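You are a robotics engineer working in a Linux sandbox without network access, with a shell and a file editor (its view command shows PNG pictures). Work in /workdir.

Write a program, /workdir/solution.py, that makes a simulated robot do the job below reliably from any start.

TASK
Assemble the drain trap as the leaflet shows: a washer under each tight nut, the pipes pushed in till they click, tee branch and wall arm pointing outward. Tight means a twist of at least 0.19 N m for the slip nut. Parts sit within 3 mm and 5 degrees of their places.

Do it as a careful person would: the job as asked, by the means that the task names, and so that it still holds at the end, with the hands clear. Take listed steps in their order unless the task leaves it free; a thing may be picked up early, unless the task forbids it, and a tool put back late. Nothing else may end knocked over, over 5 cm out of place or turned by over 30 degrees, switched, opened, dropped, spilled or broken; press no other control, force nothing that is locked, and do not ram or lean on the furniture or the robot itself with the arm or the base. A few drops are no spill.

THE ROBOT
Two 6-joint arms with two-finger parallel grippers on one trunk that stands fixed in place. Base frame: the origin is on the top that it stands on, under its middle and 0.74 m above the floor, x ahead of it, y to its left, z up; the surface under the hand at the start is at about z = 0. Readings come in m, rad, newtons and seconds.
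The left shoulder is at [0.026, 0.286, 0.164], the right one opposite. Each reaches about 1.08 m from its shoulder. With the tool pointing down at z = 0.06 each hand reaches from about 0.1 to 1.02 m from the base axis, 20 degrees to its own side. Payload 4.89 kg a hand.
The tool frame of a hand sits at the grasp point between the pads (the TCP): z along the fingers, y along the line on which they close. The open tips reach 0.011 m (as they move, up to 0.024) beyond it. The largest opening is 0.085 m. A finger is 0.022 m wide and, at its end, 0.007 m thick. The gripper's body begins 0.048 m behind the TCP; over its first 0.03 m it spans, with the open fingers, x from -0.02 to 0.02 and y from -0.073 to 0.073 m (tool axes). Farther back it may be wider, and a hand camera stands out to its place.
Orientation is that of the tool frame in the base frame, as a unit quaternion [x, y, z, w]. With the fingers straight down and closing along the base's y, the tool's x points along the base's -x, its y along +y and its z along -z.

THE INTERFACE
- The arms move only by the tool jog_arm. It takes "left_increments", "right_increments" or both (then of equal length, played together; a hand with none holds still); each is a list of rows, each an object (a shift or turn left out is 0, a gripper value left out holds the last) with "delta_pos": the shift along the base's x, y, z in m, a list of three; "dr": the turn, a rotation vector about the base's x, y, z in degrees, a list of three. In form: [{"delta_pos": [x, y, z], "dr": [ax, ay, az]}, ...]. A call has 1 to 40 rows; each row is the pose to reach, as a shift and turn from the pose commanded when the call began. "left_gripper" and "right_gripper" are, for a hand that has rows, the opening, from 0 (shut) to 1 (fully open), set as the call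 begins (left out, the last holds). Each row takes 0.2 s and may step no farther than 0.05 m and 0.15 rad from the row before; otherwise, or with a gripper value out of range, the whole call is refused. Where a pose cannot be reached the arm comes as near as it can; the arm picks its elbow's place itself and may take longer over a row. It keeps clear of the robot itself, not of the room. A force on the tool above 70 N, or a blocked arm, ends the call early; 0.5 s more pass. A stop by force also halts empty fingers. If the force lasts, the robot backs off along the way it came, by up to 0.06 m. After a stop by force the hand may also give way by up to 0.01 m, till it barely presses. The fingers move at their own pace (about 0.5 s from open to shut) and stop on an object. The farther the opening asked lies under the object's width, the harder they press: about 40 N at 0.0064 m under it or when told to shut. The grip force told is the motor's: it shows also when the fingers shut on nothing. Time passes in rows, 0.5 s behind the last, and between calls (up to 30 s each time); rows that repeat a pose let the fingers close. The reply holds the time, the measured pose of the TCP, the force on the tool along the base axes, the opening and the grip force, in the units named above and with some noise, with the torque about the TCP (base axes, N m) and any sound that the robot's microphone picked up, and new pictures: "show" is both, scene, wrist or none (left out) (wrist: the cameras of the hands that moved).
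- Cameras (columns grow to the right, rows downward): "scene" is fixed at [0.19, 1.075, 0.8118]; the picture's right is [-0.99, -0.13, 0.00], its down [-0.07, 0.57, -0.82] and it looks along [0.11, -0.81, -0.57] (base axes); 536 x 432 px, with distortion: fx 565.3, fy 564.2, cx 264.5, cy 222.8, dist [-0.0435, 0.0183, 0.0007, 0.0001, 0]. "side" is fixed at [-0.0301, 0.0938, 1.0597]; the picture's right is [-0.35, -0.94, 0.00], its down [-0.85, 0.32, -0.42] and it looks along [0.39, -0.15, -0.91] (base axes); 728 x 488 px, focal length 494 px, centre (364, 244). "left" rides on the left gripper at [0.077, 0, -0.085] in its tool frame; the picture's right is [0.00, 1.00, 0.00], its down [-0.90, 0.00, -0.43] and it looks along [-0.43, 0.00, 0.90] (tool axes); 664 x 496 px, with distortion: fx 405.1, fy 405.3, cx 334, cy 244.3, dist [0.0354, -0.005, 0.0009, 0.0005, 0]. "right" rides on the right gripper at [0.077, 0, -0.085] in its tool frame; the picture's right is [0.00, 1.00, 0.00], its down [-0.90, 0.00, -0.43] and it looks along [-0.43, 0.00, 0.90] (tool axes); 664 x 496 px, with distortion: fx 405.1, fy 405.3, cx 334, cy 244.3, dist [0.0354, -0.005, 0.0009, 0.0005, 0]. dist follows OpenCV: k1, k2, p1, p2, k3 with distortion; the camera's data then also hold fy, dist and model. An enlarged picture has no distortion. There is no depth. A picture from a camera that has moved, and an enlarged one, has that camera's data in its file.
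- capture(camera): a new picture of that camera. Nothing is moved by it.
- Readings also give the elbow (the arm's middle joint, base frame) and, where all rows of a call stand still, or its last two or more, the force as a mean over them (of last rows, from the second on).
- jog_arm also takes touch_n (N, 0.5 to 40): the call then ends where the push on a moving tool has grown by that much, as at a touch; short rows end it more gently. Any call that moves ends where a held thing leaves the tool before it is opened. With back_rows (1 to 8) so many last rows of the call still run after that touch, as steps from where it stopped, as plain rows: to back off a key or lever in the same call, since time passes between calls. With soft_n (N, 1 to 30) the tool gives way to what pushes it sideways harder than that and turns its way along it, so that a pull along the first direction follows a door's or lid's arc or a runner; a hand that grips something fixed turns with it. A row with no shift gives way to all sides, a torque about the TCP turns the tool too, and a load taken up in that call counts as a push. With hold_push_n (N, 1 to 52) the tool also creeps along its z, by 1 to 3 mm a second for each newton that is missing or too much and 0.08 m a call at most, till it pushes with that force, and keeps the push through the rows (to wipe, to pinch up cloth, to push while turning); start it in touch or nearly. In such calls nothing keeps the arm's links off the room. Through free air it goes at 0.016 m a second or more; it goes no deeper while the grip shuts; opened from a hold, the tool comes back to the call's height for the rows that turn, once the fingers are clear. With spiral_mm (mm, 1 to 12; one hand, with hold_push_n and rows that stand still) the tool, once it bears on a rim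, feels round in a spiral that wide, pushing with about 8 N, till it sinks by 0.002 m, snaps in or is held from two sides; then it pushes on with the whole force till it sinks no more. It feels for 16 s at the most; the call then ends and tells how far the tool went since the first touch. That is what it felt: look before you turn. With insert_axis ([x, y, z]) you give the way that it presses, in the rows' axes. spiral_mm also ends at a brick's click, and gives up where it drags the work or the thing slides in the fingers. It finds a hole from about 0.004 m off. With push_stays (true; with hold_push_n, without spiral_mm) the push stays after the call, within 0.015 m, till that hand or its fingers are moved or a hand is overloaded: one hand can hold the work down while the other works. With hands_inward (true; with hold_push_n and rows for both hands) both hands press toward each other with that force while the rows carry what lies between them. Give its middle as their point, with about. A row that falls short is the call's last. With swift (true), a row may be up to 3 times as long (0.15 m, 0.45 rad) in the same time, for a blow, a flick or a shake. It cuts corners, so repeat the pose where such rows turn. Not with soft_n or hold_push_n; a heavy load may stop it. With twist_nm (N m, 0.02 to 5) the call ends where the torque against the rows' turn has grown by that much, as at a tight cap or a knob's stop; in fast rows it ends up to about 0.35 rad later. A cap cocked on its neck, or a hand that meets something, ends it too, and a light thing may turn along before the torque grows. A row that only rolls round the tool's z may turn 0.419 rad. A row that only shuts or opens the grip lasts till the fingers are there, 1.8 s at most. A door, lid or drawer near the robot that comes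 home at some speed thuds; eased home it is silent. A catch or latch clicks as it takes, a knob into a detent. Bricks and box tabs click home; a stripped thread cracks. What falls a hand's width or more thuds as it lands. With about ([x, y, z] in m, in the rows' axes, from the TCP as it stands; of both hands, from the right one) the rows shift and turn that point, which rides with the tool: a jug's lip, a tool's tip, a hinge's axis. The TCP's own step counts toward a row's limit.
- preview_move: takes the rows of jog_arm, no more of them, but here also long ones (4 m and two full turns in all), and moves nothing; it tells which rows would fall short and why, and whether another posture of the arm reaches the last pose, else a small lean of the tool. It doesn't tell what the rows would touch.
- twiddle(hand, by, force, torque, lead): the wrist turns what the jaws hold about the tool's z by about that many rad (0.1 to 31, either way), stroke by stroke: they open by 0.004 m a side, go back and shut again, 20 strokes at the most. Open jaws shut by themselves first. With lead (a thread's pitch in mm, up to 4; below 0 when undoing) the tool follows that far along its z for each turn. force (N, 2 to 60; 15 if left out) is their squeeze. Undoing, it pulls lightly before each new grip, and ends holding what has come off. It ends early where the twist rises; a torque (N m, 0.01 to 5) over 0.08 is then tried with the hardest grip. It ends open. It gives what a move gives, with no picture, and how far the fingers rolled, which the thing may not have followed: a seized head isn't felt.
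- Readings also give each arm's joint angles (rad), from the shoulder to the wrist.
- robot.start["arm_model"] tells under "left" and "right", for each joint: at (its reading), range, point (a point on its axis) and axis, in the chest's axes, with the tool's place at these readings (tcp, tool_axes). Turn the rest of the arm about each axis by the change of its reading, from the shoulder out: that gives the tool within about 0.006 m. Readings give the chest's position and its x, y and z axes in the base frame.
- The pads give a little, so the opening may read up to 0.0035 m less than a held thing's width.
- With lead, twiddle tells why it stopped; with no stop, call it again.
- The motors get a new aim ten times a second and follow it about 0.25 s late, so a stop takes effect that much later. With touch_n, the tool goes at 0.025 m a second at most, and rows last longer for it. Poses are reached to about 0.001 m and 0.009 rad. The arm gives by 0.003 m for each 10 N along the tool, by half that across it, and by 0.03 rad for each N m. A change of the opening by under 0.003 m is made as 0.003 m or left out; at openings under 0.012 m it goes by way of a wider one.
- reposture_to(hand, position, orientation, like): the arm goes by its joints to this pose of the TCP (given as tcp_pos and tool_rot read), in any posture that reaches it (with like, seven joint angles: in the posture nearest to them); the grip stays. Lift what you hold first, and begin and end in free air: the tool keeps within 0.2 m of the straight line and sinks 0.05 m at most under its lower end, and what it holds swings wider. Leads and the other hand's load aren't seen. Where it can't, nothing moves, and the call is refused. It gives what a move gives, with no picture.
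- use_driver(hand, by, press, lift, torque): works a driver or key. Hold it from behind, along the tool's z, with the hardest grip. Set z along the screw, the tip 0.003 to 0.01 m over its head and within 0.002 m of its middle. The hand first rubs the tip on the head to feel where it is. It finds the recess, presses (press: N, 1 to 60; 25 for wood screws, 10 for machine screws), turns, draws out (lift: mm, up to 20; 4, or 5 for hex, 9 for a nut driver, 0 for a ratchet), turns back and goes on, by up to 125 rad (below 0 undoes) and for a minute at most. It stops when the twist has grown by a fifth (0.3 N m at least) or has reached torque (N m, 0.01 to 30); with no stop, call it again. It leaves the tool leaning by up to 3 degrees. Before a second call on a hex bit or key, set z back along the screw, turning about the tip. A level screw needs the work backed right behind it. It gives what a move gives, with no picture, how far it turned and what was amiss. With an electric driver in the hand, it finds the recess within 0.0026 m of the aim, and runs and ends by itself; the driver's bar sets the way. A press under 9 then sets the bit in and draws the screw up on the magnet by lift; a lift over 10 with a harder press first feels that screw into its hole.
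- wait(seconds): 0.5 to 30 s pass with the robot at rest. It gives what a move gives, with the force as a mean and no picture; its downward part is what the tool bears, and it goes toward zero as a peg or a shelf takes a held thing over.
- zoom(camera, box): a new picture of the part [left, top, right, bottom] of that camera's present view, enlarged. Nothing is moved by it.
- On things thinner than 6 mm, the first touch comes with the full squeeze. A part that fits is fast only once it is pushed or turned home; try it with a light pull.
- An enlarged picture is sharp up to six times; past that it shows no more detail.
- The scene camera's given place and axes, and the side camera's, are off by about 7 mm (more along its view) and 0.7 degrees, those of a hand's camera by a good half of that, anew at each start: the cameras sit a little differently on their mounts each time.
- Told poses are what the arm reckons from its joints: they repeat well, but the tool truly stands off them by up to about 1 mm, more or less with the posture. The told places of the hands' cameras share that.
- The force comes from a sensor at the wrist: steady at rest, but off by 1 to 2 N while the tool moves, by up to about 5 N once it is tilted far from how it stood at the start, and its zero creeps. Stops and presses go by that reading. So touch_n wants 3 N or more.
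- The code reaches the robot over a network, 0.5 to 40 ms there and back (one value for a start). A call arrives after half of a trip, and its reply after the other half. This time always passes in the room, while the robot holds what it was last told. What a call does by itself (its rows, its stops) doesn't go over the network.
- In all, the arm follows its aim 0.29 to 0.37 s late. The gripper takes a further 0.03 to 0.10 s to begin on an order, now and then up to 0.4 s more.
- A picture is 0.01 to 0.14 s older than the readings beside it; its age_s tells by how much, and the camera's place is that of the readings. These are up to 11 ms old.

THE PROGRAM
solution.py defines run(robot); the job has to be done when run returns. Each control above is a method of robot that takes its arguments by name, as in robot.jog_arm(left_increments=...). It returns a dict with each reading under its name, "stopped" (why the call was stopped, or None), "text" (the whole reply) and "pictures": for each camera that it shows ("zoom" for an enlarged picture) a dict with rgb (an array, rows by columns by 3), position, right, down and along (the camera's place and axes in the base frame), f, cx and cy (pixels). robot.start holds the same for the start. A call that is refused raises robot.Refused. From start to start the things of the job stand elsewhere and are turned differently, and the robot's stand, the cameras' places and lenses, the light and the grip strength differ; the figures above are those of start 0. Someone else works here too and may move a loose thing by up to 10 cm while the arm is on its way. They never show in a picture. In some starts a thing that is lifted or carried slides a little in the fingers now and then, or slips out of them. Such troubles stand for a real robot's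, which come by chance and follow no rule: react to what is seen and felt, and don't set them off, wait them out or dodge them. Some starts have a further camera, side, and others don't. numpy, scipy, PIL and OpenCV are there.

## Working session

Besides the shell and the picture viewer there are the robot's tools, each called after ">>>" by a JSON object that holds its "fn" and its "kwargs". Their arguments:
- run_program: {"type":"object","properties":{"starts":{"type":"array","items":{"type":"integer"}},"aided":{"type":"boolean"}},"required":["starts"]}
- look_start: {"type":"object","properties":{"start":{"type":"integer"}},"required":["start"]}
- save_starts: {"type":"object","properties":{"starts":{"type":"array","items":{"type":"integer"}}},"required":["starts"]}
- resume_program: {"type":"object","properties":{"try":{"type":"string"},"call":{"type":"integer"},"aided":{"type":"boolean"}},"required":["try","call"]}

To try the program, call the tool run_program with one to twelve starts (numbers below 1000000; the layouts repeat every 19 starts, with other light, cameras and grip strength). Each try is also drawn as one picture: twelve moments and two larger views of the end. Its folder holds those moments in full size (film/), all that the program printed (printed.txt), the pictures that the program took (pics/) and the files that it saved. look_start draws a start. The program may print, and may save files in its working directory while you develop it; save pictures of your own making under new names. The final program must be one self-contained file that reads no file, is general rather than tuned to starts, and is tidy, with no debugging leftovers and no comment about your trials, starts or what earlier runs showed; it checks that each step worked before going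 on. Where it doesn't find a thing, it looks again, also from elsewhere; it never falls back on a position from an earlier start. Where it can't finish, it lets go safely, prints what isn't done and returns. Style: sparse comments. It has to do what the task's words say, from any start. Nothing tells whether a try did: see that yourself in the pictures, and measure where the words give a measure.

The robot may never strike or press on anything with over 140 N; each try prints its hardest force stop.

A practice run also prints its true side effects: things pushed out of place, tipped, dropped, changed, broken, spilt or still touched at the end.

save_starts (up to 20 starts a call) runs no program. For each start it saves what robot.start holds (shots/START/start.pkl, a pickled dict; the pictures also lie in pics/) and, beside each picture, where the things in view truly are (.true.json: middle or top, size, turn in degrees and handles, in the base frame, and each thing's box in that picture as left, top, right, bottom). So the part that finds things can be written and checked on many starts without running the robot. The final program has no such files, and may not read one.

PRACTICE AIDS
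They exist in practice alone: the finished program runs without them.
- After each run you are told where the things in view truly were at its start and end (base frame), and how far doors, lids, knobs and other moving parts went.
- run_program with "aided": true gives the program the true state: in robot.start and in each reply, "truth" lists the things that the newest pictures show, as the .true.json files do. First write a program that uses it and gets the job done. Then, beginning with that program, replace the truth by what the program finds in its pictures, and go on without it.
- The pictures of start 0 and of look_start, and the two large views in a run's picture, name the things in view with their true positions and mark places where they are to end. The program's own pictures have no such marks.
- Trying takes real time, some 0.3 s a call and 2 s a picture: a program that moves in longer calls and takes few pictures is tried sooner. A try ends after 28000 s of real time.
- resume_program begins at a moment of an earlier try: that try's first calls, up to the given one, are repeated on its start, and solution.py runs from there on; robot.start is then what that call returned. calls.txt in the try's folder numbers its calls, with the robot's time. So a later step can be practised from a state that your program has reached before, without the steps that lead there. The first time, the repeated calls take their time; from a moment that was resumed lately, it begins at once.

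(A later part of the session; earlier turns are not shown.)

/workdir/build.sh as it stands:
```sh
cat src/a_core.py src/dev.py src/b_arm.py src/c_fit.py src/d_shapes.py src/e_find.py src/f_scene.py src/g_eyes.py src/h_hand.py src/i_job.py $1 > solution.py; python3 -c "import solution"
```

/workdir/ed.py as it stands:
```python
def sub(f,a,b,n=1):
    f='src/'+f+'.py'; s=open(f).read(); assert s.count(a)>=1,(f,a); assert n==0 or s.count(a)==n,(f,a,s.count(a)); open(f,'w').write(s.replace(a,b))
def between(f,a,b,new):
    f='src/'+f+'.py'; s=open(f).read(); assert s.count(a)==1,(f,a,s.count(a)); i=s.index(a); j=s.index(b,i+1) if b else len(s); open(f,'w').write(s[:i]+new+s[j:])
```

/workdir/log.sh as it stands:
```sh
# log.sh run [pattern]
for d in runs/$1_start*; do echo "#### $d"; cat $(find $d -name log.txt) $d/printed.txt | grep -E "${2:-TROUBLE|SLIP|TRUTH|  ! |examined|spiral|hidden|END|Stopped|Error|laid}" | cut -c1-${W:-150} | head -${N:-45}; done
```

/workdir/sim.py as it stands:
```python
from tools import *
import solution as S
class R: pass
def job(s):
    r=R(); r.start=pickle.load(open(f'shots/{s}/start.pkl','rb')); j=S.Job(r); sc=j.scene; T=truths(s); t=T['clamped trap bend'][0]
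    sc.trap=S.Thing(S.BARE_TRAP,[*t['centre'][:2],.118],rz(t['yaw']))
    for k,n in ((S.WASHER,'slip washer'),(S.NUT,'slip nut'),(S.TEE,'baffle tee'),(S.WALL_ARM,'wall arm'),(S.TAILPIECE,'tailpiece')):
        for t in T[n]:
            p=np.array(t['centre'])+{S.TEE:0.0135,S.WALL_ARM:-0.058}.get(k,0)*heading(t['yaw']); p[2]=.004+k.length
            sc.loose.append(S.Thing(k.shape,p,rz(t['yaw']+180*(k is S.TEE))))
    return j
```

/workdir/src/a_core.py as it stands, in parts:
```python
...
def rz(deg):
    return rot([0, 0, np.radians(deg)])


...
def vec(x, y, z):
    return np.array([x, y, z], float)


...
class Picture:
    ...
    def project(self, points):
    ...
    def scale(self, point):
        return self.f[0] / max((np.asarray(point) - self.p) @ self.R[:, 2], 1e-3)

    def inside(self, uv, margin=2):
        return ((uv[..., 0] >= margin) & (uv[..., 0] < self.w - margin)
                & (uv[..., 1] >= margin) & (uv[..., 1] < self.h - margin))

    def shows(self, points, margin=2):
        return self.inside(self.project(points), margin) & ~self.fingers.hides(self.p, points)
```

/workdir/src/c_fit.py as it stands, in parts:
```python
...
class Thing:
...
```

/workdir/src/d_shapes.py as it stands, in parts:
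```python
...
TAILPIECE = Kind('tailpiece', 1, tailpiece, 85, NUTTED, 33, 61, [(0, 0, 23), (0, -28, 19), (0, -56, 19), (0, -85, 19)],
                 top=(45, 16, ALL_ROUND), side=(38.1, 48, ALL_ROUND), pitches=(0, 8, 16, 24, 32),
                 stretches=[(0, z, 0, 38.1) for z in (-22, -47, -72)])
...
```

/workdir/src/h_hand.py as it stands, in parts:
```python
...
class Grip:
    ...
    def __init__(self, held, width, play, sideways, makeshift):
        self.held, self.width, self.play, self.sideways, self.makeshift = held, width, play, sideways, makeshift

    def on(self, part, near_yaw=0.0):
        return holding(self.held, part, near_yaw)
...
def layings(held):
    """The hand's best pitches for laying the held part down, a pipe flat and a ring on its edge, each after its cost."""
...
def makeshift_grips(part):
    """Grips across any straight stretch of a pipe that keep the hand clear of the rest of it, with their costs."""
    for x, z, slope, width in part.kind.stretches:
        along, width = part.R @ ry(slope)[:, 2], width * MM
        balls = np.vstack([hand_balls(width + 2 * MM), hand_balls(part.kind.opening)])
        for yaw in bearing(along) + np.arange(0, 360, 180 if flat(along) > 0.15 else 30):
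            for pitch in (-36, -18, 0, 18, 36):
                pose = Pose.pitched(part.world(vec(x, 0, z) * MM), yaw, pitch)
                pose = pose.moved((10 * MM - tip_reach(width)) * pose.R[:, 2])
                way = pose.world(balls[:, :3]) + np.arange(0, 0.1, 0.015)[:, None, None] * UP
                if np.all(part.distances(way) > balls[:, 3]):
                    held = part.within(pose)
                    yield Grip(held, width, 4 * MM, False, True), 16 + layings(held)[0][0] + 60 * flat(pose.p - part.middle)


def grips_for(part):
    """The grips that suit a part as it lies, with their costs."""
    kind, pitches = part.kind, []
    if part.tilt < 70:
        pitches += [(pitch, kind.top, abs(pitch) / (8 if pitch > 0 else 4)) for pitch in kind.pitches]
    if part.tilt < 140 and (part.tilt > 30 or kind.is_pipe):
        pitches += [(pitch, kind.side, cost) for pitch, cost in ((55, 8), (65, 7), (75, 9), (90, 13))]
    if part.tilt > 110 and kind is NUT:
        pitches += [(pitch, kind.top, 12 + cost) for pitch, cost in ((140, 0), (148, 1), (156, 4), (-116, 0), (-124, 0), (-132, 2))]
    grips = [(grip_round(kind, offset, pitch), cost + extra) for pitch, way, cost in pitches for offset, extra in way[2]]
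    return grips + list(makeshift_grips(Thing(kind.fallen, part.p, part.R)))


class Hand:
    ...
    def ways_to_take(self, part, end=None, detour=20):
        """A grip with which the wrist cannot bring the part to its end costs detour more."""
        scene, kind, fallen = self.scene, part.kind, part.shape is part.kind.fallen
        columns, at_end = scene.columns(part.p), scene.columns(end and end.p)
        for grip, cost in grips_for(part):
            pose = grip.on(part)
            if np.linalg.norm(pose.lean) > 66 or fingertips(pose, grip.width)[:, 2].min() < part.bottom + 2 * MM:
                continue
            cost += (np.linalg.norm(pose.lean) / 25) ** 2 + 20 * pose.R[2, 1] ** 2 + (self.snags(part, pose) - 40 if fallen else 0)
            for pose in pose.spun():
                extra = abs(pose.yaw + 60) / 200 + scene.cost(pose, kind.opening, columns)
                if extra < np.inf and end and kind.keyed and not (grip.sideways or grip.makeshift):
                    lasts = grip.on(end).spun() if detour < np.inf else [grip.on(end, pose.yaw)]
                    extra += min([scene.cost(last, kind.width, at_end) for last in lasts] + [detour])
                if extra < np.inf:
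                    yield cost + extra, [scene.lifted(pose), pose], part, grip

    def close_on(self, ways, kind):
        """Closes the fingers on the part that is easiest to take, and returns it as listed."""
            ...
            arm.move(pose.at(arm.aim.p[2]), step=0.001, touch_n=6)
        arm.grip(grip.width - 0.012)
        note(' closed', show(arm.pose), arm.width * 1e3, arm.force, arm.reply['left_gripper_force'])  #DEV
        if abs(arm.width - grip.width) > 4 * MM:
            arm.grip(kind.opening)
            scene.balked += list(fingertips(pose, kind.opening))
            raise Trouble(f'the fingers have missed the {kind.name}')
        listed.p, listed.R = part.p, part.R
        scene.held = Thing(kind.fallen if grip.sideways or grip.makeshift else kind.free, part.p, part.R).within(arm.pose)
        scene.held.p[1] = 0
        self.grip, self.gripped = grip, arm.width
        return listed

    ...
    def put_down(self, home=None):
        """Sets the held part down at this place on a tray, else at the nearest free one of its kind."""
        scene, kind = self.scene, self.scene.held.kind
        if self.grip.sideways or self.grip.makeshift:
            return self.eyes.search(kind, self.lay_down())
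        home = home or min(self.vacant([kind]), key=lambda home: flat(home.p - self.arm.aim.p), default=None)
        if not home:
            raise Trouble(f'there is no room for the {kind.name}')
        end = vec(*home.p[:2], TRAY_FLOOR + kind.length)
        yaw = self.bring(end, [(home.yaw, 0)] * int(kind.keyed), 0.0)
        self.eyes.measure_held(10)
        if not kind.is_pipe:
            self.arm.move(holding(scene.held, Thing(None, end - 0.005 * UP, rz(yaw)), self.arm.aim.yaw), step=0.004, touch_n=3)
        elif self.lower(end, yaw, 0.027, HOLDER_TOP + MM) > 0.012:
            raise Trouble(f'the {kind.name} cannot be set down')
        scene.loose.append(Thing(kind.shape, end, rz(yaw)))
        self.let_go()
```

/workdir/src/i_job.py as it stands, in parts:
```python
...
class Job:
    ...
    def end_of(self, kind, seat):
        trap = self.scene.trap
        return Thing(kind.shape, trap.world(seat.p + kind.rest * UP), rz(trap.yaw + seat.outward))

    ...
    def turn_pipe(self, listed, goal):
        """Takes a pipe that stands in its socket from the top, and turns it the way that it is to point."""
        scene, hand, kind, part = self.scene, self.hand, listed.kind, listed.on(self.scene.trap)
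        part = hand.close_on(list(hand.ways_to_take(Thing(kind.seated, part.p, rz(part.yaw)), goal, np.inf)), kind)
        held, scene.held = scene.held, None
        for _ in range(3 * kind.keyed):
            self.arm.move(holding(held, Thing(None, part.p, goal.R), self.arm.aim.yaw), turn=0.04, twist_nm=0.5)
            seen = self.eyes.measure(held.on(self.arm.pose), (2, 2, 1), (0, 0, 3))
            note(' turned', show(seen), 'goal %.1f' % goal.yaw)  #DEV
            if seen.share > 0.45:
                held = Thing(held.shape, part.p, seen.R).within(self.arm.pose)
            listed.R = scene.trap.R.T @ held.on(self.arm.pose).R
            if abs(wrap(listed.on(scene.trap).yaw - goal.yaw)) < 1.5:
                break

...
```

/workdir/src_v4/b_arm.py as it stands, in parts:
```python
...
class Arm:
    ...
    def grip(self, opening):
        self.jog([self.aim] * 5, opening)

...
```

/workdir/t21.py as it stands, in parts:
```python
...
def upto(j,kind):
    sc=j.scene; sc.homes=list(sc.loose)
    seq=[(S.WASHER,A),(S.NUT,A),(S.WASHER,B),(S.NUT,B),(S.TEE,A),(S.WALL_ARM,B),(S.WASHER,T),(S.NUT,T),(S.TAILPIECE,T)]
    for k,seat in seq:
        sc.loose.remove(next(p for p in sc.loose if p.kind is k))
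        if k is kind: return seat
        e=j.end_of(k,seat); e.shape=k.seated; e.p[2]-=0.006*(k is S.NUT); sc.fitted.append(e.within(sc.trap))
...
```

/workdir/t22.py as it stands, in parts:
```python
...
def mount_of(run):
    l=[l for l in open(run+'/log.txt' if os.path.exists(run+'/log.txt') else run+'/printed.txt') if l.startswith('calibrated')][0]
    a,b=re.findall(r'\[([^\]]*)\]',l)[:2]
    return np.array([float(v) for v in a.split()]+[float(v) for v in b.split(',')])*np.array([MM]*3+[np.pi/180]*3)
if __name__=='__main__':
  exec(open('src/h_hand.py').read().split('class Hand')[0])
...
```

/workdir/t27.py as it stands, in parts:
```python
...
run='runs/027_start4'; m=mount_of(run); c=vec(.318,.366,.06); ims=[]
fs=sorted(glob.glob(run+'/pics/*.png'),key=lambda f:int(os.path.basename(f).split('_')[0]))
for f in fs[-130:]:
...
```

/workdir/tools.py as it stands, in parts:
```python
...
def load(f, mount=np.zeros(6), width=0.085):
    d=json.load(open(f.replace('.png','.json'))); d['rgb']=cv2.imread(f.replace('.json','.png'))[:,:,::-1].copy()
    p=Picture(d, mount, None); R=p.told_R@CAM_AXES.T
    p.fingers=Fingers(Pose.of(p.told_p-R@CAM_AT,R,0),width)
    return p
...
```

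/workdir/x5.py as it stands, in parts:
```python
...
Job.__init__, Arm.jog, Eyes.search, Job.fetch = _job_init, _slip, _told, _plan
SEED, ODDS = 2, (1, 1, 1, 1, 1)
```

```bash
cd /workdir && python3 - <<'E'
from ed import *
sub('h_hand','''pitches += [(pitch, kind.side, cost) for pitch, cost in ((55, 8), (65, 7), (75, 9), (90, 13))]''',
'''pitches += [(pitch, kind.side, cost + 15 * (part.tilt < 30)) for pitch, cost in ((55, 8), (65, 7), (75, 9), (90, 13))]''')
sub('h_hand','''self.sideways, self.makeshift = held, width, play, sideways, makeshift
''','''self.sideways, self.makeshift = held, width, play, sideways, makeshift
        self.on_top = not (sideways or makeshift)
''')
sub('h_hand','kind.keyed and not (grip.sideways or grip.makeshift):','kind.keyed and grip.on_top:')
sub('h_hand','Thing(kind.fallen if grip.sideways or grip.makeshift else kind.free,','Thing(kind.free if grip.on_top else kind.fallen,')
sub('h_hand','''        if self.grip.sideways or self.grip.makeshift:
            return self.eyes.search''','''        if not self.grip.on_top:
            return self.eyes.search''')
sub('h_hand','16 + layings(held)[0][0] + 60','16 + 15 * (part.tilt < 15) + layings(held)[0][0] + 60')
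sub('i_job','''        part = hand.close_on(list(hand.ways_to_take(Thing(kind.seated, part.p, rz(part.yaw)), goal, np.inf)), kind)
''','''        ways = hand.ways_to_take(Thing(kind.seated, part.p, rz(part.yaw)), goal, np.inf)
        part = hand.close_on([way for way in ways if way[3].on_top], kind)
''')
E
sed -i 's/^SEED, ODDS = 2/SEED, ODDS = 3/' x5.py; bash build.sh x5.py && python3 - <<'E'
from t21 import *
import time
for s in range(0,19,3):
  out=[]
  for kind in (S.TEE,S.WALL_ARM,S.TAILPIECE):
    j=job(s); t=[p for p in j.scene.loose if p.kind is kind][0]; seat=upto(j,kind); j.scene.loose.append(t)
    t0=time.time(); w=sorted(j.hand.ways_to_take(t,j.end_of(kind,seat)),key=lambda w:w[0])
    out.append('%s %.1fs %s %s'%(kind.name,time.time()-t0,(round(w[0][0]),w[0][3].on_top),[round(x[0]) for x in w if not x[3].on_top][:1]))
  print(s,out)
j=job(8); upto(j,S.TAILPIECE); t=S.Thing(S.TAILPIECE.shape,[.282,-.051,.104]); j.scene.loose.append(t)
print([(round(x[0]),x[3].sideways,x[3].makeshift,round(np.linalg.norm(x[1][1].lean))) for x in sorted(j.hand.ways_to_take(t),key=lambda w:w[0])[:6]])
E
```

```text
0 ['tee 0.3s (0, True) [28]', 'wall arm 0.2s (0, True) [31]', 'tailpiece 0.2s (0, True) [28]']
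3 ['tee 0.3s (0, True) [28]', 'wall arm 0.2s (0, True) [40]', 'tailpiece 0.1s (0, True) [28]']
6 ['tee 0.3s (0, True) [28]', 'wall arm 0.2s (0, True) [40]', 'tailpiece 0.1s (0, True) [28]']
9 ['tee 0.3s (0, True) [28]', 'wall arm 0.2s (0, True) [31]', 'tailpiece 0.2s (0, True) [28]']
12 ['tee 0.4s (0, True) [28]', 'wall arm 0.2s (0, True) [40]', 'tailpiece 0.1s (28, False) [28]']
15 ['tee 0.3s (0, True) [28]', 'wall arm 0.2s (0, True) [31]', 'tailpiece 0.1s (0, True) [28]']
18 ['tee 0.4s (0, True) [28]', 'wall arm 0.2s (0, True) [40]', 'tailpiece 0.1s (0, True) [28]']
[(9, False, False, 32), (9, False, False, 32), (10, False, False, 32), (10, False, False, 32), (10, False, False, 32), (28, True, False, 55)]
```

>>> {"fn": "run_program", "kwargs": {"starts": [3,10,14,16], "aided": true}}

```text
start 3: the program ran to its end; ended at 867 s after 455 calls; force stops 0; side effects: none; picture: runs/029_start3/film.png
truly, at the start (base frame, m): clamped trap bend middle [0.264, -0.029, 0.059], turned -13.0 degrees; slip washer middle [0.231, 0.33, 0.009], turned -90.0 degrees; slip washer middle [0.231, 0.258, 0.009], turned -90.0 degrees; slip washer middle [0.23, 0.186, 0.009], turned -90.0 degrees; slip nut middle [0.244, -0.223, 0.014], turned -101.0 degrees; slip nut middle [0.229, -0.301, 0.014], turned -101.0 degrees; baffle tee middle [0.324, 0.291, 0.059], turned -90.0 degrees; wall arm middle [0.323, -0.307, 0.059], turned -101.0 degrees; slip nut middle [0.213, -0.378, 0.014], turned -101.0 degrees; tailpiece middle [0.323, 0.187, 0.047], turned -90.0 degrees; blue work t-shirt middle [0.527, 0.099, 0.04], its own corners (two of the hem, then the upper outer ends) [[0.41, 0.109, 0.002], [0.538, 0.117, 0.002], [0.426, -0.005, 0.002], [0.454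, 0.169, 0.001]], the middle of its top edge [0.661, 0.075, 0.005], 13% lying open; drain trap leaflet middle [0.539, -0.289, 0.133], turned -93.0 degrees; slip washer tray middle [0.279, 0.257, 0.015], turned -90.0 degrees; folded work t-shirt middle [0.529, -0.671, 0.037], turned -89.0 degrees; folded work t-shirt middle [0.546, -0.666, 0.017], turned -91.0 degrees; slip nut tray middle [0.272, -0.309, 0.038], turned -101.0 degrees
truly, at the end (base frame, m): clamped trap bend middle [0.263, -0.028, 0.059], turned -14.0 degrees; slip washer middle [0.308, -0.039, 0.12], turned -131.0 degrees; slip washer middle [0.363, -0.087, 0.022], turned -104.0 degrees; slip washer middle [0.219, -0.017, 0.12], turned -91.0 degrees; slip nut middle [0.219, -0.017, 0.117], turned -98.0 degrees; slip nut middle [0.308, -0.039, 0.117], turned -100.0 degrees; baffle tee middle [0.205, -0.014, 0.149], turned -13.0 degrees; wall arm middle [0.323, -0.307, 0.059], turned -101.0 degrees; slip nut middle [0.213, -0.378, 0.014], turned -101.0 degrees; tailpiece middle [0.323, 0.188, 0.047], turned -99.0 degrees; slip washer tray middle [0.279, 0.258, 0.015], turned -90.0 degrees; blue work t-shirt middle [0.527, 0.099, 0.04], its own corners (two of the hem, then the upper outer ends) [[0.41, 0.109, 0.002], [0.538, 0.117, 0.002], [0.426, -0.005, 0.002], [0.454, 0.169, 0.001]], the middle of its top edge [0.661, 0.075, 0.005], 13% lying open; grinding chamber leaflet middle [0.629, -0.115, 0.813], turned -90.0 degrees
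Stopped because the place is out of reach. Not done: room for the wall arm, wall arm, washer on the tee, nut on the tee, tailpiece.

start 10: the program ran to its end; ended at 1019 s after 588 calls; force stops 0; side effects: none; picture: runs/029_start10/film.png
truly, at the start (base frame, m): clamped trap bend middle [0.264, -0.019, 0.059], turned 175.0 degrees; slip washer middle [0.248, 0.329, 0.009], turned -91.0 degrees; slip washer middle [0.248, 0.257, 0.009], turned -91.0 degrees; slip washer middle [0.247, 0.185, 0.009], turned -91.0 degrees; slip nut middle [0.245, -0.241, 0.014], turned -98.0 degrees; slip nut middle [0.234, -0.319, 0.014], turned -98.0 degrees; baffle tee middle [0.341, 0.289, 0.059], turned -91.0 degrees; wall arm middle [0.329, -0.32, 0.059], turned -98.0 degrees; slip nut middle [0.223, -0.398, 0.014], turned -98.0 degrees; tailpiece middle [0.34, 0.185, 0.047], turned -91.0 degrees; drain trap leaflet middle [0.52, -0.254, 0.133], turned -88.0 degrees; blue work t-shirt middle [0.527, 0.098, 0.04], its own corners (two of the hem, then the upper outer ends) [[0.41, 0.108, 0.002], [0.538, 0.117, 0.002], [0.426, -0.006, 0.002], [0.454, 0.169, 0.001]], the middle of its top edge [0.661, 0.074, 0.005], 13% lying open; slip nut tray middle [0.278, -0.325, 0.038], turned -98.0 degrees; slip washer tray middle [0.296, 0.256, 0.015], turned -91.0 degrees
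truly, at the end (base frame, m): clamped trap bend middle [0.262, -0.017, 0.059], turned 174.0 degrees; slip washer middle [0.308, -0.021, 0.206], turned -178.0 degrees; slip washer middle [0.217, -0.012, 0.12], turned 68.0 degrees; slip washer middle [0.308, -0.021, 0.12], turned -105.0 degrees; slip nut middle [0.217, -0.012, 0.117], turned -92.0 degrees; slip nut middle [0.308, -0.022, 0.117], turned -97.0 degrees; baffle tee middle [0.321, -0.023, 0.149], turned 174.0 degrees; wall arm middle [0.159, -0.006, 0.149], turned 174.0 degrees; slip nut middle [0.329, -0.067, 0.03], turned -143.0 degrees; tailpiece middle [0.34, 0.185, 0.047], turned -91.0 degrees; slip washer tray middle [0.296, 0.256, 0.015], turned -91.0 degrees; blue work t-shirt middle [0.527, 0.098, 0.04], its own corners (two of the hem, then the upper outer ends) [[0.41, 0.108, 0.002], [0.538, 0.117, 0.002], [0.426, -0.006, 0.002], [0.454, 0.169, 0.001]], the middle of its top edge [0.661, 0.074, 0.005], 13% lying open; grinding chamber leaflet middle [0.629, -0.115, 0.813], turned -90.0 degrees
Stopped because the place is out of reach. Not done: nut on the tee, tailpiece.

start 14: the program ran to its end; ended at 2351 s after 888 calls; force stops 0; side effects: none; picture: runs/029_start14/film.png
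truly, at the start (base frame, m): clamped trap bend middle [0.194, -0.008, 0.059], turned -99.0 degrees; slip washer middle [0.236, 0.328, 0.009], turned -90.0 degrees; slip washer middle [0.236, 0.256, 0.009], turned -90.0 degrees; slip washer middle [0.236, 0.184, 0.009], turned -90.0 degrees; slip nut middle [0.244, -0.248, 0.014], turned -99.0 degrees; slip nut middle [0.231, -0.326, 0.014], turned -99.0 degrees; baffle tee middle [0.329, 0.289, 0.059], turned -90.0 degrees; wall arm middle [0.326, -0.329, 0.059], turned -99.0 degrees; slip nut middle [0.219, -0.404, 0.014], turned -99.0 degrees; tailpiece middle [0.329, 0.186, 0.047], turned -90.0 degrees; drain trap leaflet middle [0.515, -0.3, 0.133], turned -90.0 degrees; blue work t-shirt middle [0.527, 0.099, 0.04], its own corners (two of the hem, then the upper outer ends) [[0.41, 0.109, 0.002], [0.538, 0.117, 0.002], [0.426, -0.005, 0.002], [0.454, 0.169, 0.001]], the middle of its top edge [0.661, 0.075, 0.005], 13% lying open; slip washer tray middle [0.284, 0.256, 0.015], turned -90.0 degrees; folded work t-shirt middle [0.529, -0.671, 0.037], turned -89.0 degrees; slip nut tray middle [0.275, -0.333, 0.038], turned -99.0 degrees; folded work t-shirt middle [0.546, -0.666, 0.017], turned -91.0 degrees
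truly, at the end (base frame, m): clamped trap bend middle [0.194, -0.007, 0.059], turned -99.0 degrees; slip washer middle [0.236, 0.328, 0.009], turned -90.0 degrees; slip washer middle [0.187, -0.052, 0.12], turned 161.0 degrees; slip washer middle [0.2, 0.039, 0.12], turned -90.0 degrees; slip nut middle [0.201, 0.039, 0.117], turned -75.0 degrees; slip nut middle [0.242, -0.256, 0.033], turned 1.0 degrees; baffle tee middle [0.329, 0.289, 0.059], turned -90.0 degrees; wall arm middle [0.326, -0.329, 0.059], turned -99.0 degrees; slip nut middle [0.219, -0.404, 0.014], turned -99.0 degrees; tailpiece middle [0.329, 0.186, 0.047], turned -90.0 degrees; slip washer tray middle [0.284, 0.256, 0.015], turned -90.0 degrees; blue work t-shirt middle [0.527, 0.099, 0.04], its own corners (two of the hem, then the upper outer ends) [[0.41, 0.109, 0.002], [0.538, 0.117, 0.002], [0.426, -0.005, 0.002], [0.454, 0.169, 0.001]], the middle of its top edge [0.661, 0.075, 0.005], 13% lying open; grinding chamber leaflet middle [0.629, -0.115, 0.813], turned -90.0 degrees
Stopped because the slip nut is not to be found. Not done: nut on B, tee, room for the wall arm, wall arm, washer on the tee, nut on the tee, tailpiece.

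start 16: the program ran to its end; ended at 2796 s after 871 calls; force stops 0; side effects: none; picture: runs/029_start16/film.png
truly, at the start (base frame, m): clamped trap bend middle [0.187, -0.121, 0.059], turned 0.0 degrees; slip washer middle [0.248, 0.225, 0.009], turned -94.0 degrees; slip washer middle [0.243, 0.153, 0.009], turned -94.0 degrees; slip washer middle [0.239, 0.081, 0.009], turned -94.0 degrees; slip nut middle [0.248, -0.298, 0.014], turned -84.0 degrees; slip nut middle [0.256, -0.376, 0.014], turned -84.0 degrees; baffle tee middle [0.338, 0.181, 0.059], turned -94.0 degrees; wall arm middle [0.348, -0.355, 0.059], turned -84.0 degrees; slip nut middle [0.264, -0.455, 0.014], turned -84.0 degrees; tailpiece middle [0.332, 0.077, 0.047], turned -94.0 degrees; blue work t-shirt middle [0.527, -0.001, 0.04], its own corners (two of the hem, then the upper outer ends) [[0.41, 0.009, 0.002], [0.538, 0.017, 0.002], [0.427, -0.105, 0.002], [0.454, 0.069, 0.001]], the middle of its top edge [0.661, -0.025, 0.005], 13% lying open; folded work t-shirt middle [0.529, -0.771, 0.037], turned -89.0 degrees; folded work t-shirt middle [0.546, -0.766, 0.017], turned -91.0 degrees; drain trap leaflet middle [0.526, -0.385, 0.133], turned -90.0 degrees; shirt board middle [0.535, -0.767, 0.004], turned -90.0 degrees
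truly, at the end (base frame, m): clamped trap bend middle [0.187, -0.121, 0.059], turned 0.0 degrees; slip washer middle [0.248, 0.225, 0.009], turned -94.0 degrees; slip washer middle [0.243, 0.153, 0.009], turned -94.0 degrees; slip washer middle [0.141, -0.122, 0.12], turned -41.0 degrees; slip nut middle [0.24, 0.075, 0.033], turned 120.0 degrees; slip nut middle [0.256, -0.376, 0.014], turned -84.0 degrees; baffle tee middle [0.338, 0.181, 0.059], turned -94.0 degrees; wall arm middle [0.348, -0.355, 0.059], turned -84.0 degrees; slip nut middle [0.264, -0.455, 0.014], turned -84.0 degrees; tailpiece middle [0.332, 0.077, 0.047], turned -94.0 degrees; slip washer tray middle [0.291, 0.15, 0.015], turned -94.0 degrees; blue work t-shirt middle [0.527, -0.001, 0.04], its own corners (two of the hem, then the upper outer ends) [[0.41, 0.009, 0.002], [0.538, 0.017, 0.002], [0.427, -0.105, 0.002], [0.454, 0.069, 0.001]], the middle of its top edge [0.661, -0.025, 0.005], 13% lying open; grinding chamber leaflet middle [0.629, -0.215, 0.813], turned -90.0 degrees
Stopped because the slip nut is not to be found. Not done: nut on A, washer on B, nut on B, tee, room for the wall arm, wall arm, washer on the tee, nut on the tee, tailpiece.
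```

```bash
cd /workdir; N=50 W=130 bash log.sh 029 'TROUBLE|SLIP|TRUTH|END|Error|laid|examined|limit' | grep -v "stopped on its way" | uniq -f2
```

```text
#### runs/029_start10
SLIP washer [253.8 -56.5 176.2] y-50.2 l[6.1 4.9]
  examined washer [ 269.2 -152.7    9.4] y0.0 t0.8 s0.81
TRUTH washer 3/3 real 20 []
SLIP wall arm [ 337.7 -261.7  199.2] y-97.9 l[-0.1  0.1]
  examined wall arm [ 314.6 -378.2  110.6] y-98.4 t44.8 s0.87
TRUTH wall arm 1/1 real 56 []
 laid [ 233.5 -268.9   89. ] y49.8 l[ 9.2 -7.5] [ 233.  -269.5   89.7] y56.5 t33.0 s0.00 stopped in row 13 (left hand): the force 
TROUBLE t600 the wall arm is not to be found
  examined wall arm [ 289.8 -270.8   23.3] y127.2 t91.0 s0.84
TRUTH wall arm 1/1 real 21 []
SLIP washer [249.4 329.6 169. ] y-60.0 l[13.9  8. ]
  examined washer [250.7 329.8  13.6] y-180.0 t0.9 s0.81
TRUTH washer 3/3 real 27 []
  examined washer [311.8 -18.2 211.9] y-179.9 t15.0 s0.85
TRUTH washer 3/3 real 12 []
TROUBLE t814 the washer is askew in the fingers
SLIP slip nut [309.  -23.  250.4] y-70.0 l[-0.7 -0.5]
  examined slip nut [309.7 -19.2 197.3] y120.0 t23.1 s0.39
  examined slip nut [330.  -66.3  40.5] y0.0 t0.9 s0.73
TRUTH slip nut 3/3 real 131 []
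TROUBLE t994 the place is out of reach
END 2 t1019 real 744
#### runs/029_start14
SLIP slip nut [ 244.4 -249.2  132.1] y-59.7 l[0.1 0.1]
  examined slip nut [201.3  34.8  99.2] y-120.0 t12.5 s0.37
  examined slip nut [ 243.3 -248.1   24.3] y0.0 t0.8 s0.68
TRUTH slip nut 3/3 real 36 []
TROUBLE t326 the washer is not to be found
  examined washer [243.1 196.7  13.1] y180.0 t0.5 s0.79
TRUTH washer 3/3 real 19 []
SLIP washer [ 216.2 -105.1  165.5] y-60.0 l[-0.2 -0.1]
  examined washer [229.3 -87.1  29. ] y-0.0 t1.5 s0.69
TRUTH washer 3/3 real 23 []
TROUBLE t423 the washer is not to be found
  examined washer [229.1 -86.9  29.2] y120.0 t0.8 s0.82
TRUTH washer 3/3 real 9 []
SLIP slip nut [ 216.  -104.8  171.1] y-60.0 l[-0.1 -0.1]
  examined slip nut [187.2 -55.3  99.7] y-120.0 t11.4 s0.36
  examined slip nut [354.5 209.1  34.1] y-90.0 t36.7 s0.22
TRUTH slip nut 2/3 real 314 [((218, -119, 24), 183)]
TROUBLE t728 the slip nut is not to be found
  examined slip nut [188.4 -59.5 117.1] y-60.0 t23.5 s0.34
  examined slip nut [ 218.9 -114.2   16.2] y89.9 t145.3 s0.62
TRUTH slip nut 3/3 real 181 []
 laid [ 254.4 -234.2   68.5] y69.6 l[-47.6  16.8] [ 244.7 -260.9   63. ] y-19.0 t89.8 s0.00 stopped in row 26 (left hand): the arm
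TROUBLE t922 the slip nut is not to be found
  examined slip nut [ 252.6 -237.3   35.6] y69.5 t89.9 s0.55
  examined slip nut [ 246.6 -256.5   32.3] y67.6 t90.1 s0.52
  examined slip nut [ 246.4 -256.5   32.5] y82.5 t90.1 s0.53
  examined slip nut [354.3 210.9  36.4] y-90.0 t23.8 s0.20
TRUTH slip nut 3/3 real 275 []
TROUBLE t1238 the slip nut does not go in
TROUBLE t1242 the slip nut is askew in the fingers
TROUBLE t1253 the arm fell short of its goal
 laid [ 240.8 -244.1   45. ] y-89.8 l[-25.9   0.2] [ 244.3 -238.8   39.8] y149.8 t89.8 s0.00 stopped in row 9 (left hand): the for
  examined slip nut [353.6 208.2  35.3] y-90.0 t35.8 s0.20
TRUTH slip nut 2/3 real 174 [((242, -256, 33), 152)]
TROUBLE t1427 the slip nut is not to be found
  examined slip nut [187.7 -57.3 110.5] y-120.0 t11.3 s0.33
  examined slip nut [355.3 210.   30.3] y-90.0 t36.4 s0.21
TRUTH slip nut 2/3 real 251 [((242, -256, 33), 152)]
TROUBLE t1633 the slip nut is not to be found
  examined slip nut [192.  -52.1 116.5] y0.0 t13.7 s0.32
  examined slip nut [354.  208.9  33.1] y-90.0 t36.5 s0.22
TRUTH slip nut 2/3 real 254 [((242, -256, 33), 152)]
TROUBLE t1865 the slip nut is not to be found
  examined slip nut [353.8 209.1  36.3] y-90.0 t36.9 s0.22
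TRUTH slip nut 2/3 real 224 [((242, -256, 33), 152)]
TROUBLE t2077 the slip nut is not to be found
#### runs/029_start16
TROUBLE t138 the washer is not to be found
  examined washer [261.2  61.5  13.3] y-0.0 t0.4 s0.77
TRUTH washer 3/3 real 23 []
SLIP washer [247.   25.9 167.8] y-110.2 l[ 6.9 -2.5]
  examined washer [259.5  60.3  13.7] y-180.0 t0.3 s0.94
TRUTH washer 3/3 real 22 []
SLIP slip nut [ 169.1 -171.2  171.9] y-59.7 l[-0.2 -0. ]
  examined slip nut [ 141.5 -123.7  108.5] y-0.0 t26.4 s0.37
  examined slip nut [ 210.2 -200.1   17.3] y90.0 t142.4 s0.65
TRUTH slip nut 3/3 real 52 []
 laid [220.   83.7  36.4] y-190.0 l[-10.  -57.2] [248.5  78.7  32.9] y-99.9 t89.9 s0.00 stopped in row 13 (left hand): the force o
TROUBLE t385 the slip nut is not to be found
  examined slip nut [248.1  82.6  34.3] y-8.9 t89.6 s0.44
  examined slip nut [247.9  82.9  34.9] y-176.7 t90.0 s0.67
TRUTH slip nut 3/3 real 285 []
TROUBLE t627 the place is out of reach
 laid [236.9  79.   42.2] y29.9 l[0.3 0.2] [230.1  75.3  30.7] y127.9 t89.9 s0.00 stopped in row 14 (left hand): the force on the 
  examined slip nut [354.8  42.7  22.2] y-120.0 t11.9 s0.22
TRUTH slip nut 2/3 real 270 [((240, 75, 33), 452)]
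TROUBLE t829 the slip nut is not to be found
  examined slip nut [ 143.  -121.2  108.7] y59.8 t26.3 s0.31
  examined slip nut [358.6  44.5  17.8] y-0.0 t1.9 s0.22
TRUTH slip nut 2/3 real 316 [((240, 75, 33), 452)]
TROUBLE t1100 the slip nut is not to be found
  examined slip nut [ 142.6 -121.4  108.4] y59.9 t26.1 s0.35
  examined slip nut [357.6  40.   19. ] y-90.0 t23.1 s0.21
TRUTH slip nut 2/3 real 297 [((240, 75, 33), 452)]
TROUBLE t1370 the slip nut is not to be found
  examined slip nut [ 143.  -119.8  111.9] y60.0 t24.9 s0.33
  examined slip nut [358.   43.8  20.4] y0.0 t2.0 s0.21
TRUTH slip nut 2/3 real 292 [((240, 75, 33), 452)]
TROUBLE t1623 the slip nut is not to be found
  examined slip nut [ 143.  -121.3  108.5] y59.9 t26.6 s0.35
  examined slip nut [354.5  42.   21.5] y-120.0 t12.2 s0.22
TRUTH slip nut 2/3 real 312 [((240, 75, 33), 452)]
TROUBLE t1902 the slip nut is not to be found
  examined slip nut [ 141.6 -124.7  108.4] y-60.0 t12.2 s0.31
  examined slip nut [356.4  42.2  17.1] y-120.0 t12.9 s0.23
TRUTH slip nut 2/3 real 316 [((240, 75, 33), 452)]
TROUBLE t2189 the slip nut is not to be found
  examined slip nut [231.5  72.3  36.2] y14.5 t90.0 s0.30
  examined slip nut [356.6  39.4  23.3] y-90.0 t22.6 s0.20
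TRUTH slip nut 2/3 real 319 [((240, 75, 33), 452)]
TROUBLE t2466 the slip nut is not to be found
  examined slip nut [ 143.  -121.4  109.2] y59.9 t25.3 s0.32
  examined slip nut [355.5  41.6  15.6] y-120.0 t11.5 s0.21
TRUTH slip nut 2/3 real 295 [((240, 75, 33), 452)]
#### runs/029_start3
SLIP washer [344.5 -81.6 166.8] y-49.9 l[6.1 5.3]
  examined washer [358.5 -85.4  24.8] y-12.1 t90.0 s0.44
  examined washer [358.6 -85.7  23.8] y-12.7 t90.3 s0.52
  examined washer [358.6 -87.1  18.3] y167.3 t89.9 s0.88
TRUTH washer 3/3 real 81 []
SLIP slip nut [ 255.8 -248.3  166.8] y-59.9 l[0.1 0.1]
  examined slip nut [ 226.2 -301.1   24.7] y120.0 t7.5 s0.59
TRUTH slip nut 3/3 real 84 []
SLIP tee [268.8  11.3 259.1] y31.7 l[-0.1 -0.1]
  examined tee [304.1 166.2  55.4] y-15.2 t70.5 s0.52
TRUTH tee 1/1 real 156 []
TROUBLE t838 the place is out of reach
END 5 t867 real 705
```

```bash
cd /workdir && cat > t31.py <<'E'
from t22 import *
def views(run,c,lo,hi,kinds=('zoom',)):
    m=mount_of(run); out=[]
    for f in sorted(glob.glob(run+'/pics/*.png'),key=lambda f:int(os.path.basename(f).split('_')[0])):
        n,k=os.path.basename(f)[:-4].split('_')
        if k in kinds and lo<=int(n)<=hi:
            p=load(f,m)
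            if p.inside(p.project(c),0.028*p.scale(c)) and p.shows(c[None])[0]: p.n=int(n); out.append(p)
    return out
def crop(p,c,im=None,r=.05,size=260):
    im=np.clip((p.rgb/255.)**0.7*255,0,255).astype(np.uint8)[:,:,::-1].copy() if im is None else im
    u,v=p.project(c); k=size/2/(r*p.scale(c))
    im=cv2.warpAffine(im,np.array([[k,0,size/2-k*u],[0,k,size/2-k*v]]),(size,size),flags=cv2.INTER_LINEAR)
    return cv2.putText(im,str(getattr(p,'n','')),(3,14),0,.5,(0,255,255))
def sheet(ims,cols=6):
    ims=ims+[ims[0]*0]*(-len(ims)%cols); cv2.imwrite('m1.png',np.vstack([np.hstack(ims[i:i+cols]) for i in range(0,len(ims),cols)]))
if __name__=='__main__':
  ims=[]
  for run,c,lo,hi in (('runs/029_start16',vec(.240,.075,.033),430,520),('runs/029_start14',vec(.242,-.256,.033),650,760),('runs/029_start14',vec(.218,-.119,.024),290,400)):
    vs=views(run,c,lo,hi,('zoom','left')); print([p.n for p in vs]); ims+=([crop(p,c) for p in vs]+[np.zeros((260,260,3),np.uint8)]*6)[:6]
  sheet(ims)
E
python3 t31.py; grep -n -B1 -A12 "laid \[236.9" runs/029_start16/log.txt | cut -c1-140
```

```text
[433, 434, 436, 442, 458, 459, 460, 461, 468, 469, 470, 471, 473, 475, 488, 489, 490, 491, 492, 506, 507, 508, 509, 515]
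[668, 670, 671, 682, 684, 687, 703, 704, 705, 706, 711, 712, 713, 714, 715, 718, 733, 734, 735, 736, 737, 749, 750, 751, 752, 754]
[299, 303, 318, 355, 359, 360, 361, 362, 365, 369, 370, 371, 372, 374, 391, 392, 393, 394, 397]
151-TROUBLE t628 the place is out of reach
152: laid [236.9  79.   42.2] y29.9 l[0.3 0.2] [230.1  75.3  30.7] y127.9 t89.9 s0.00 stopped in row 14 (left hand): the force on the tool c
153-  glance slip nut [230.1  75.3  30.7] y127.9 t89.9 s0.00 -> [231.8  73.9  16.4] y25.1 t90.6 s0.36
154-  glance slip nut [253.7  75.   70. ] y30.0 t90.0 s0.00 -> [243.5  50.1  92.2] y24.1 t90.3 s0.27
155-  glance slip nut [108.7 117.2 125. ] y105.0 t90.0 s0.00 -> [104.2 117.4 111.2] y120.0 t12.0 s0.00
156-  glance slip nut [ 138.8 -100.1   70. ] y120.0 t90.0 s0.00 -> [ 147.  -122.1   79.4] y-71.7 t89.9 s0.35
157-  glance slip nut [ -5.1 177.5  14. ] y30.0 t90.0 s0.00 -> [-40.  168.5  11.4] y0.0 t0.0 s0.00
158-  glance slip nut [248.1 216.4  19.7] y0.0 t0.0 s0.34 -> [249.  226.3  -4.2] y-30.0 t36.0 s0.06
159-  glance slip nut [ 213.3 -161.5   23.1] y0.0 t0.0 s0.33 -> [ 215.  -161.9   30. ] y60.0 t30.7 s0.34
160-  glance slip nut [108.7 365.9 125. ] y105.0 t90.0 s0.00 -> [ 89.  372.7 123.8] y90.0 t24.0 s0.00
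161-  glance slip nut [ 63.7 383.4  70. ] y105.0 t90.0 s0.00 -> [ 41.  368.6  65.9] y0.0 t0.3 s0.01
162-  glance slip nut [26.6 32.6 14. ] y165.0 t90.0 s0.00 -> [17.   8.7 17.6] y0.0 t0.0 s0.00
163-  glance slip nut [ -8.8 426.2  14. ] y30.0 t90.0 s0.00 -> [-43.8 417.1  11.6] y0.0 t0.0 s0.00
164-  glance slip nut [246.7 225.1  23.4] y0.0 t0.0 s0.29 -> [245.7 224.    2. ] y-0.2 t6.7 s0.42
```

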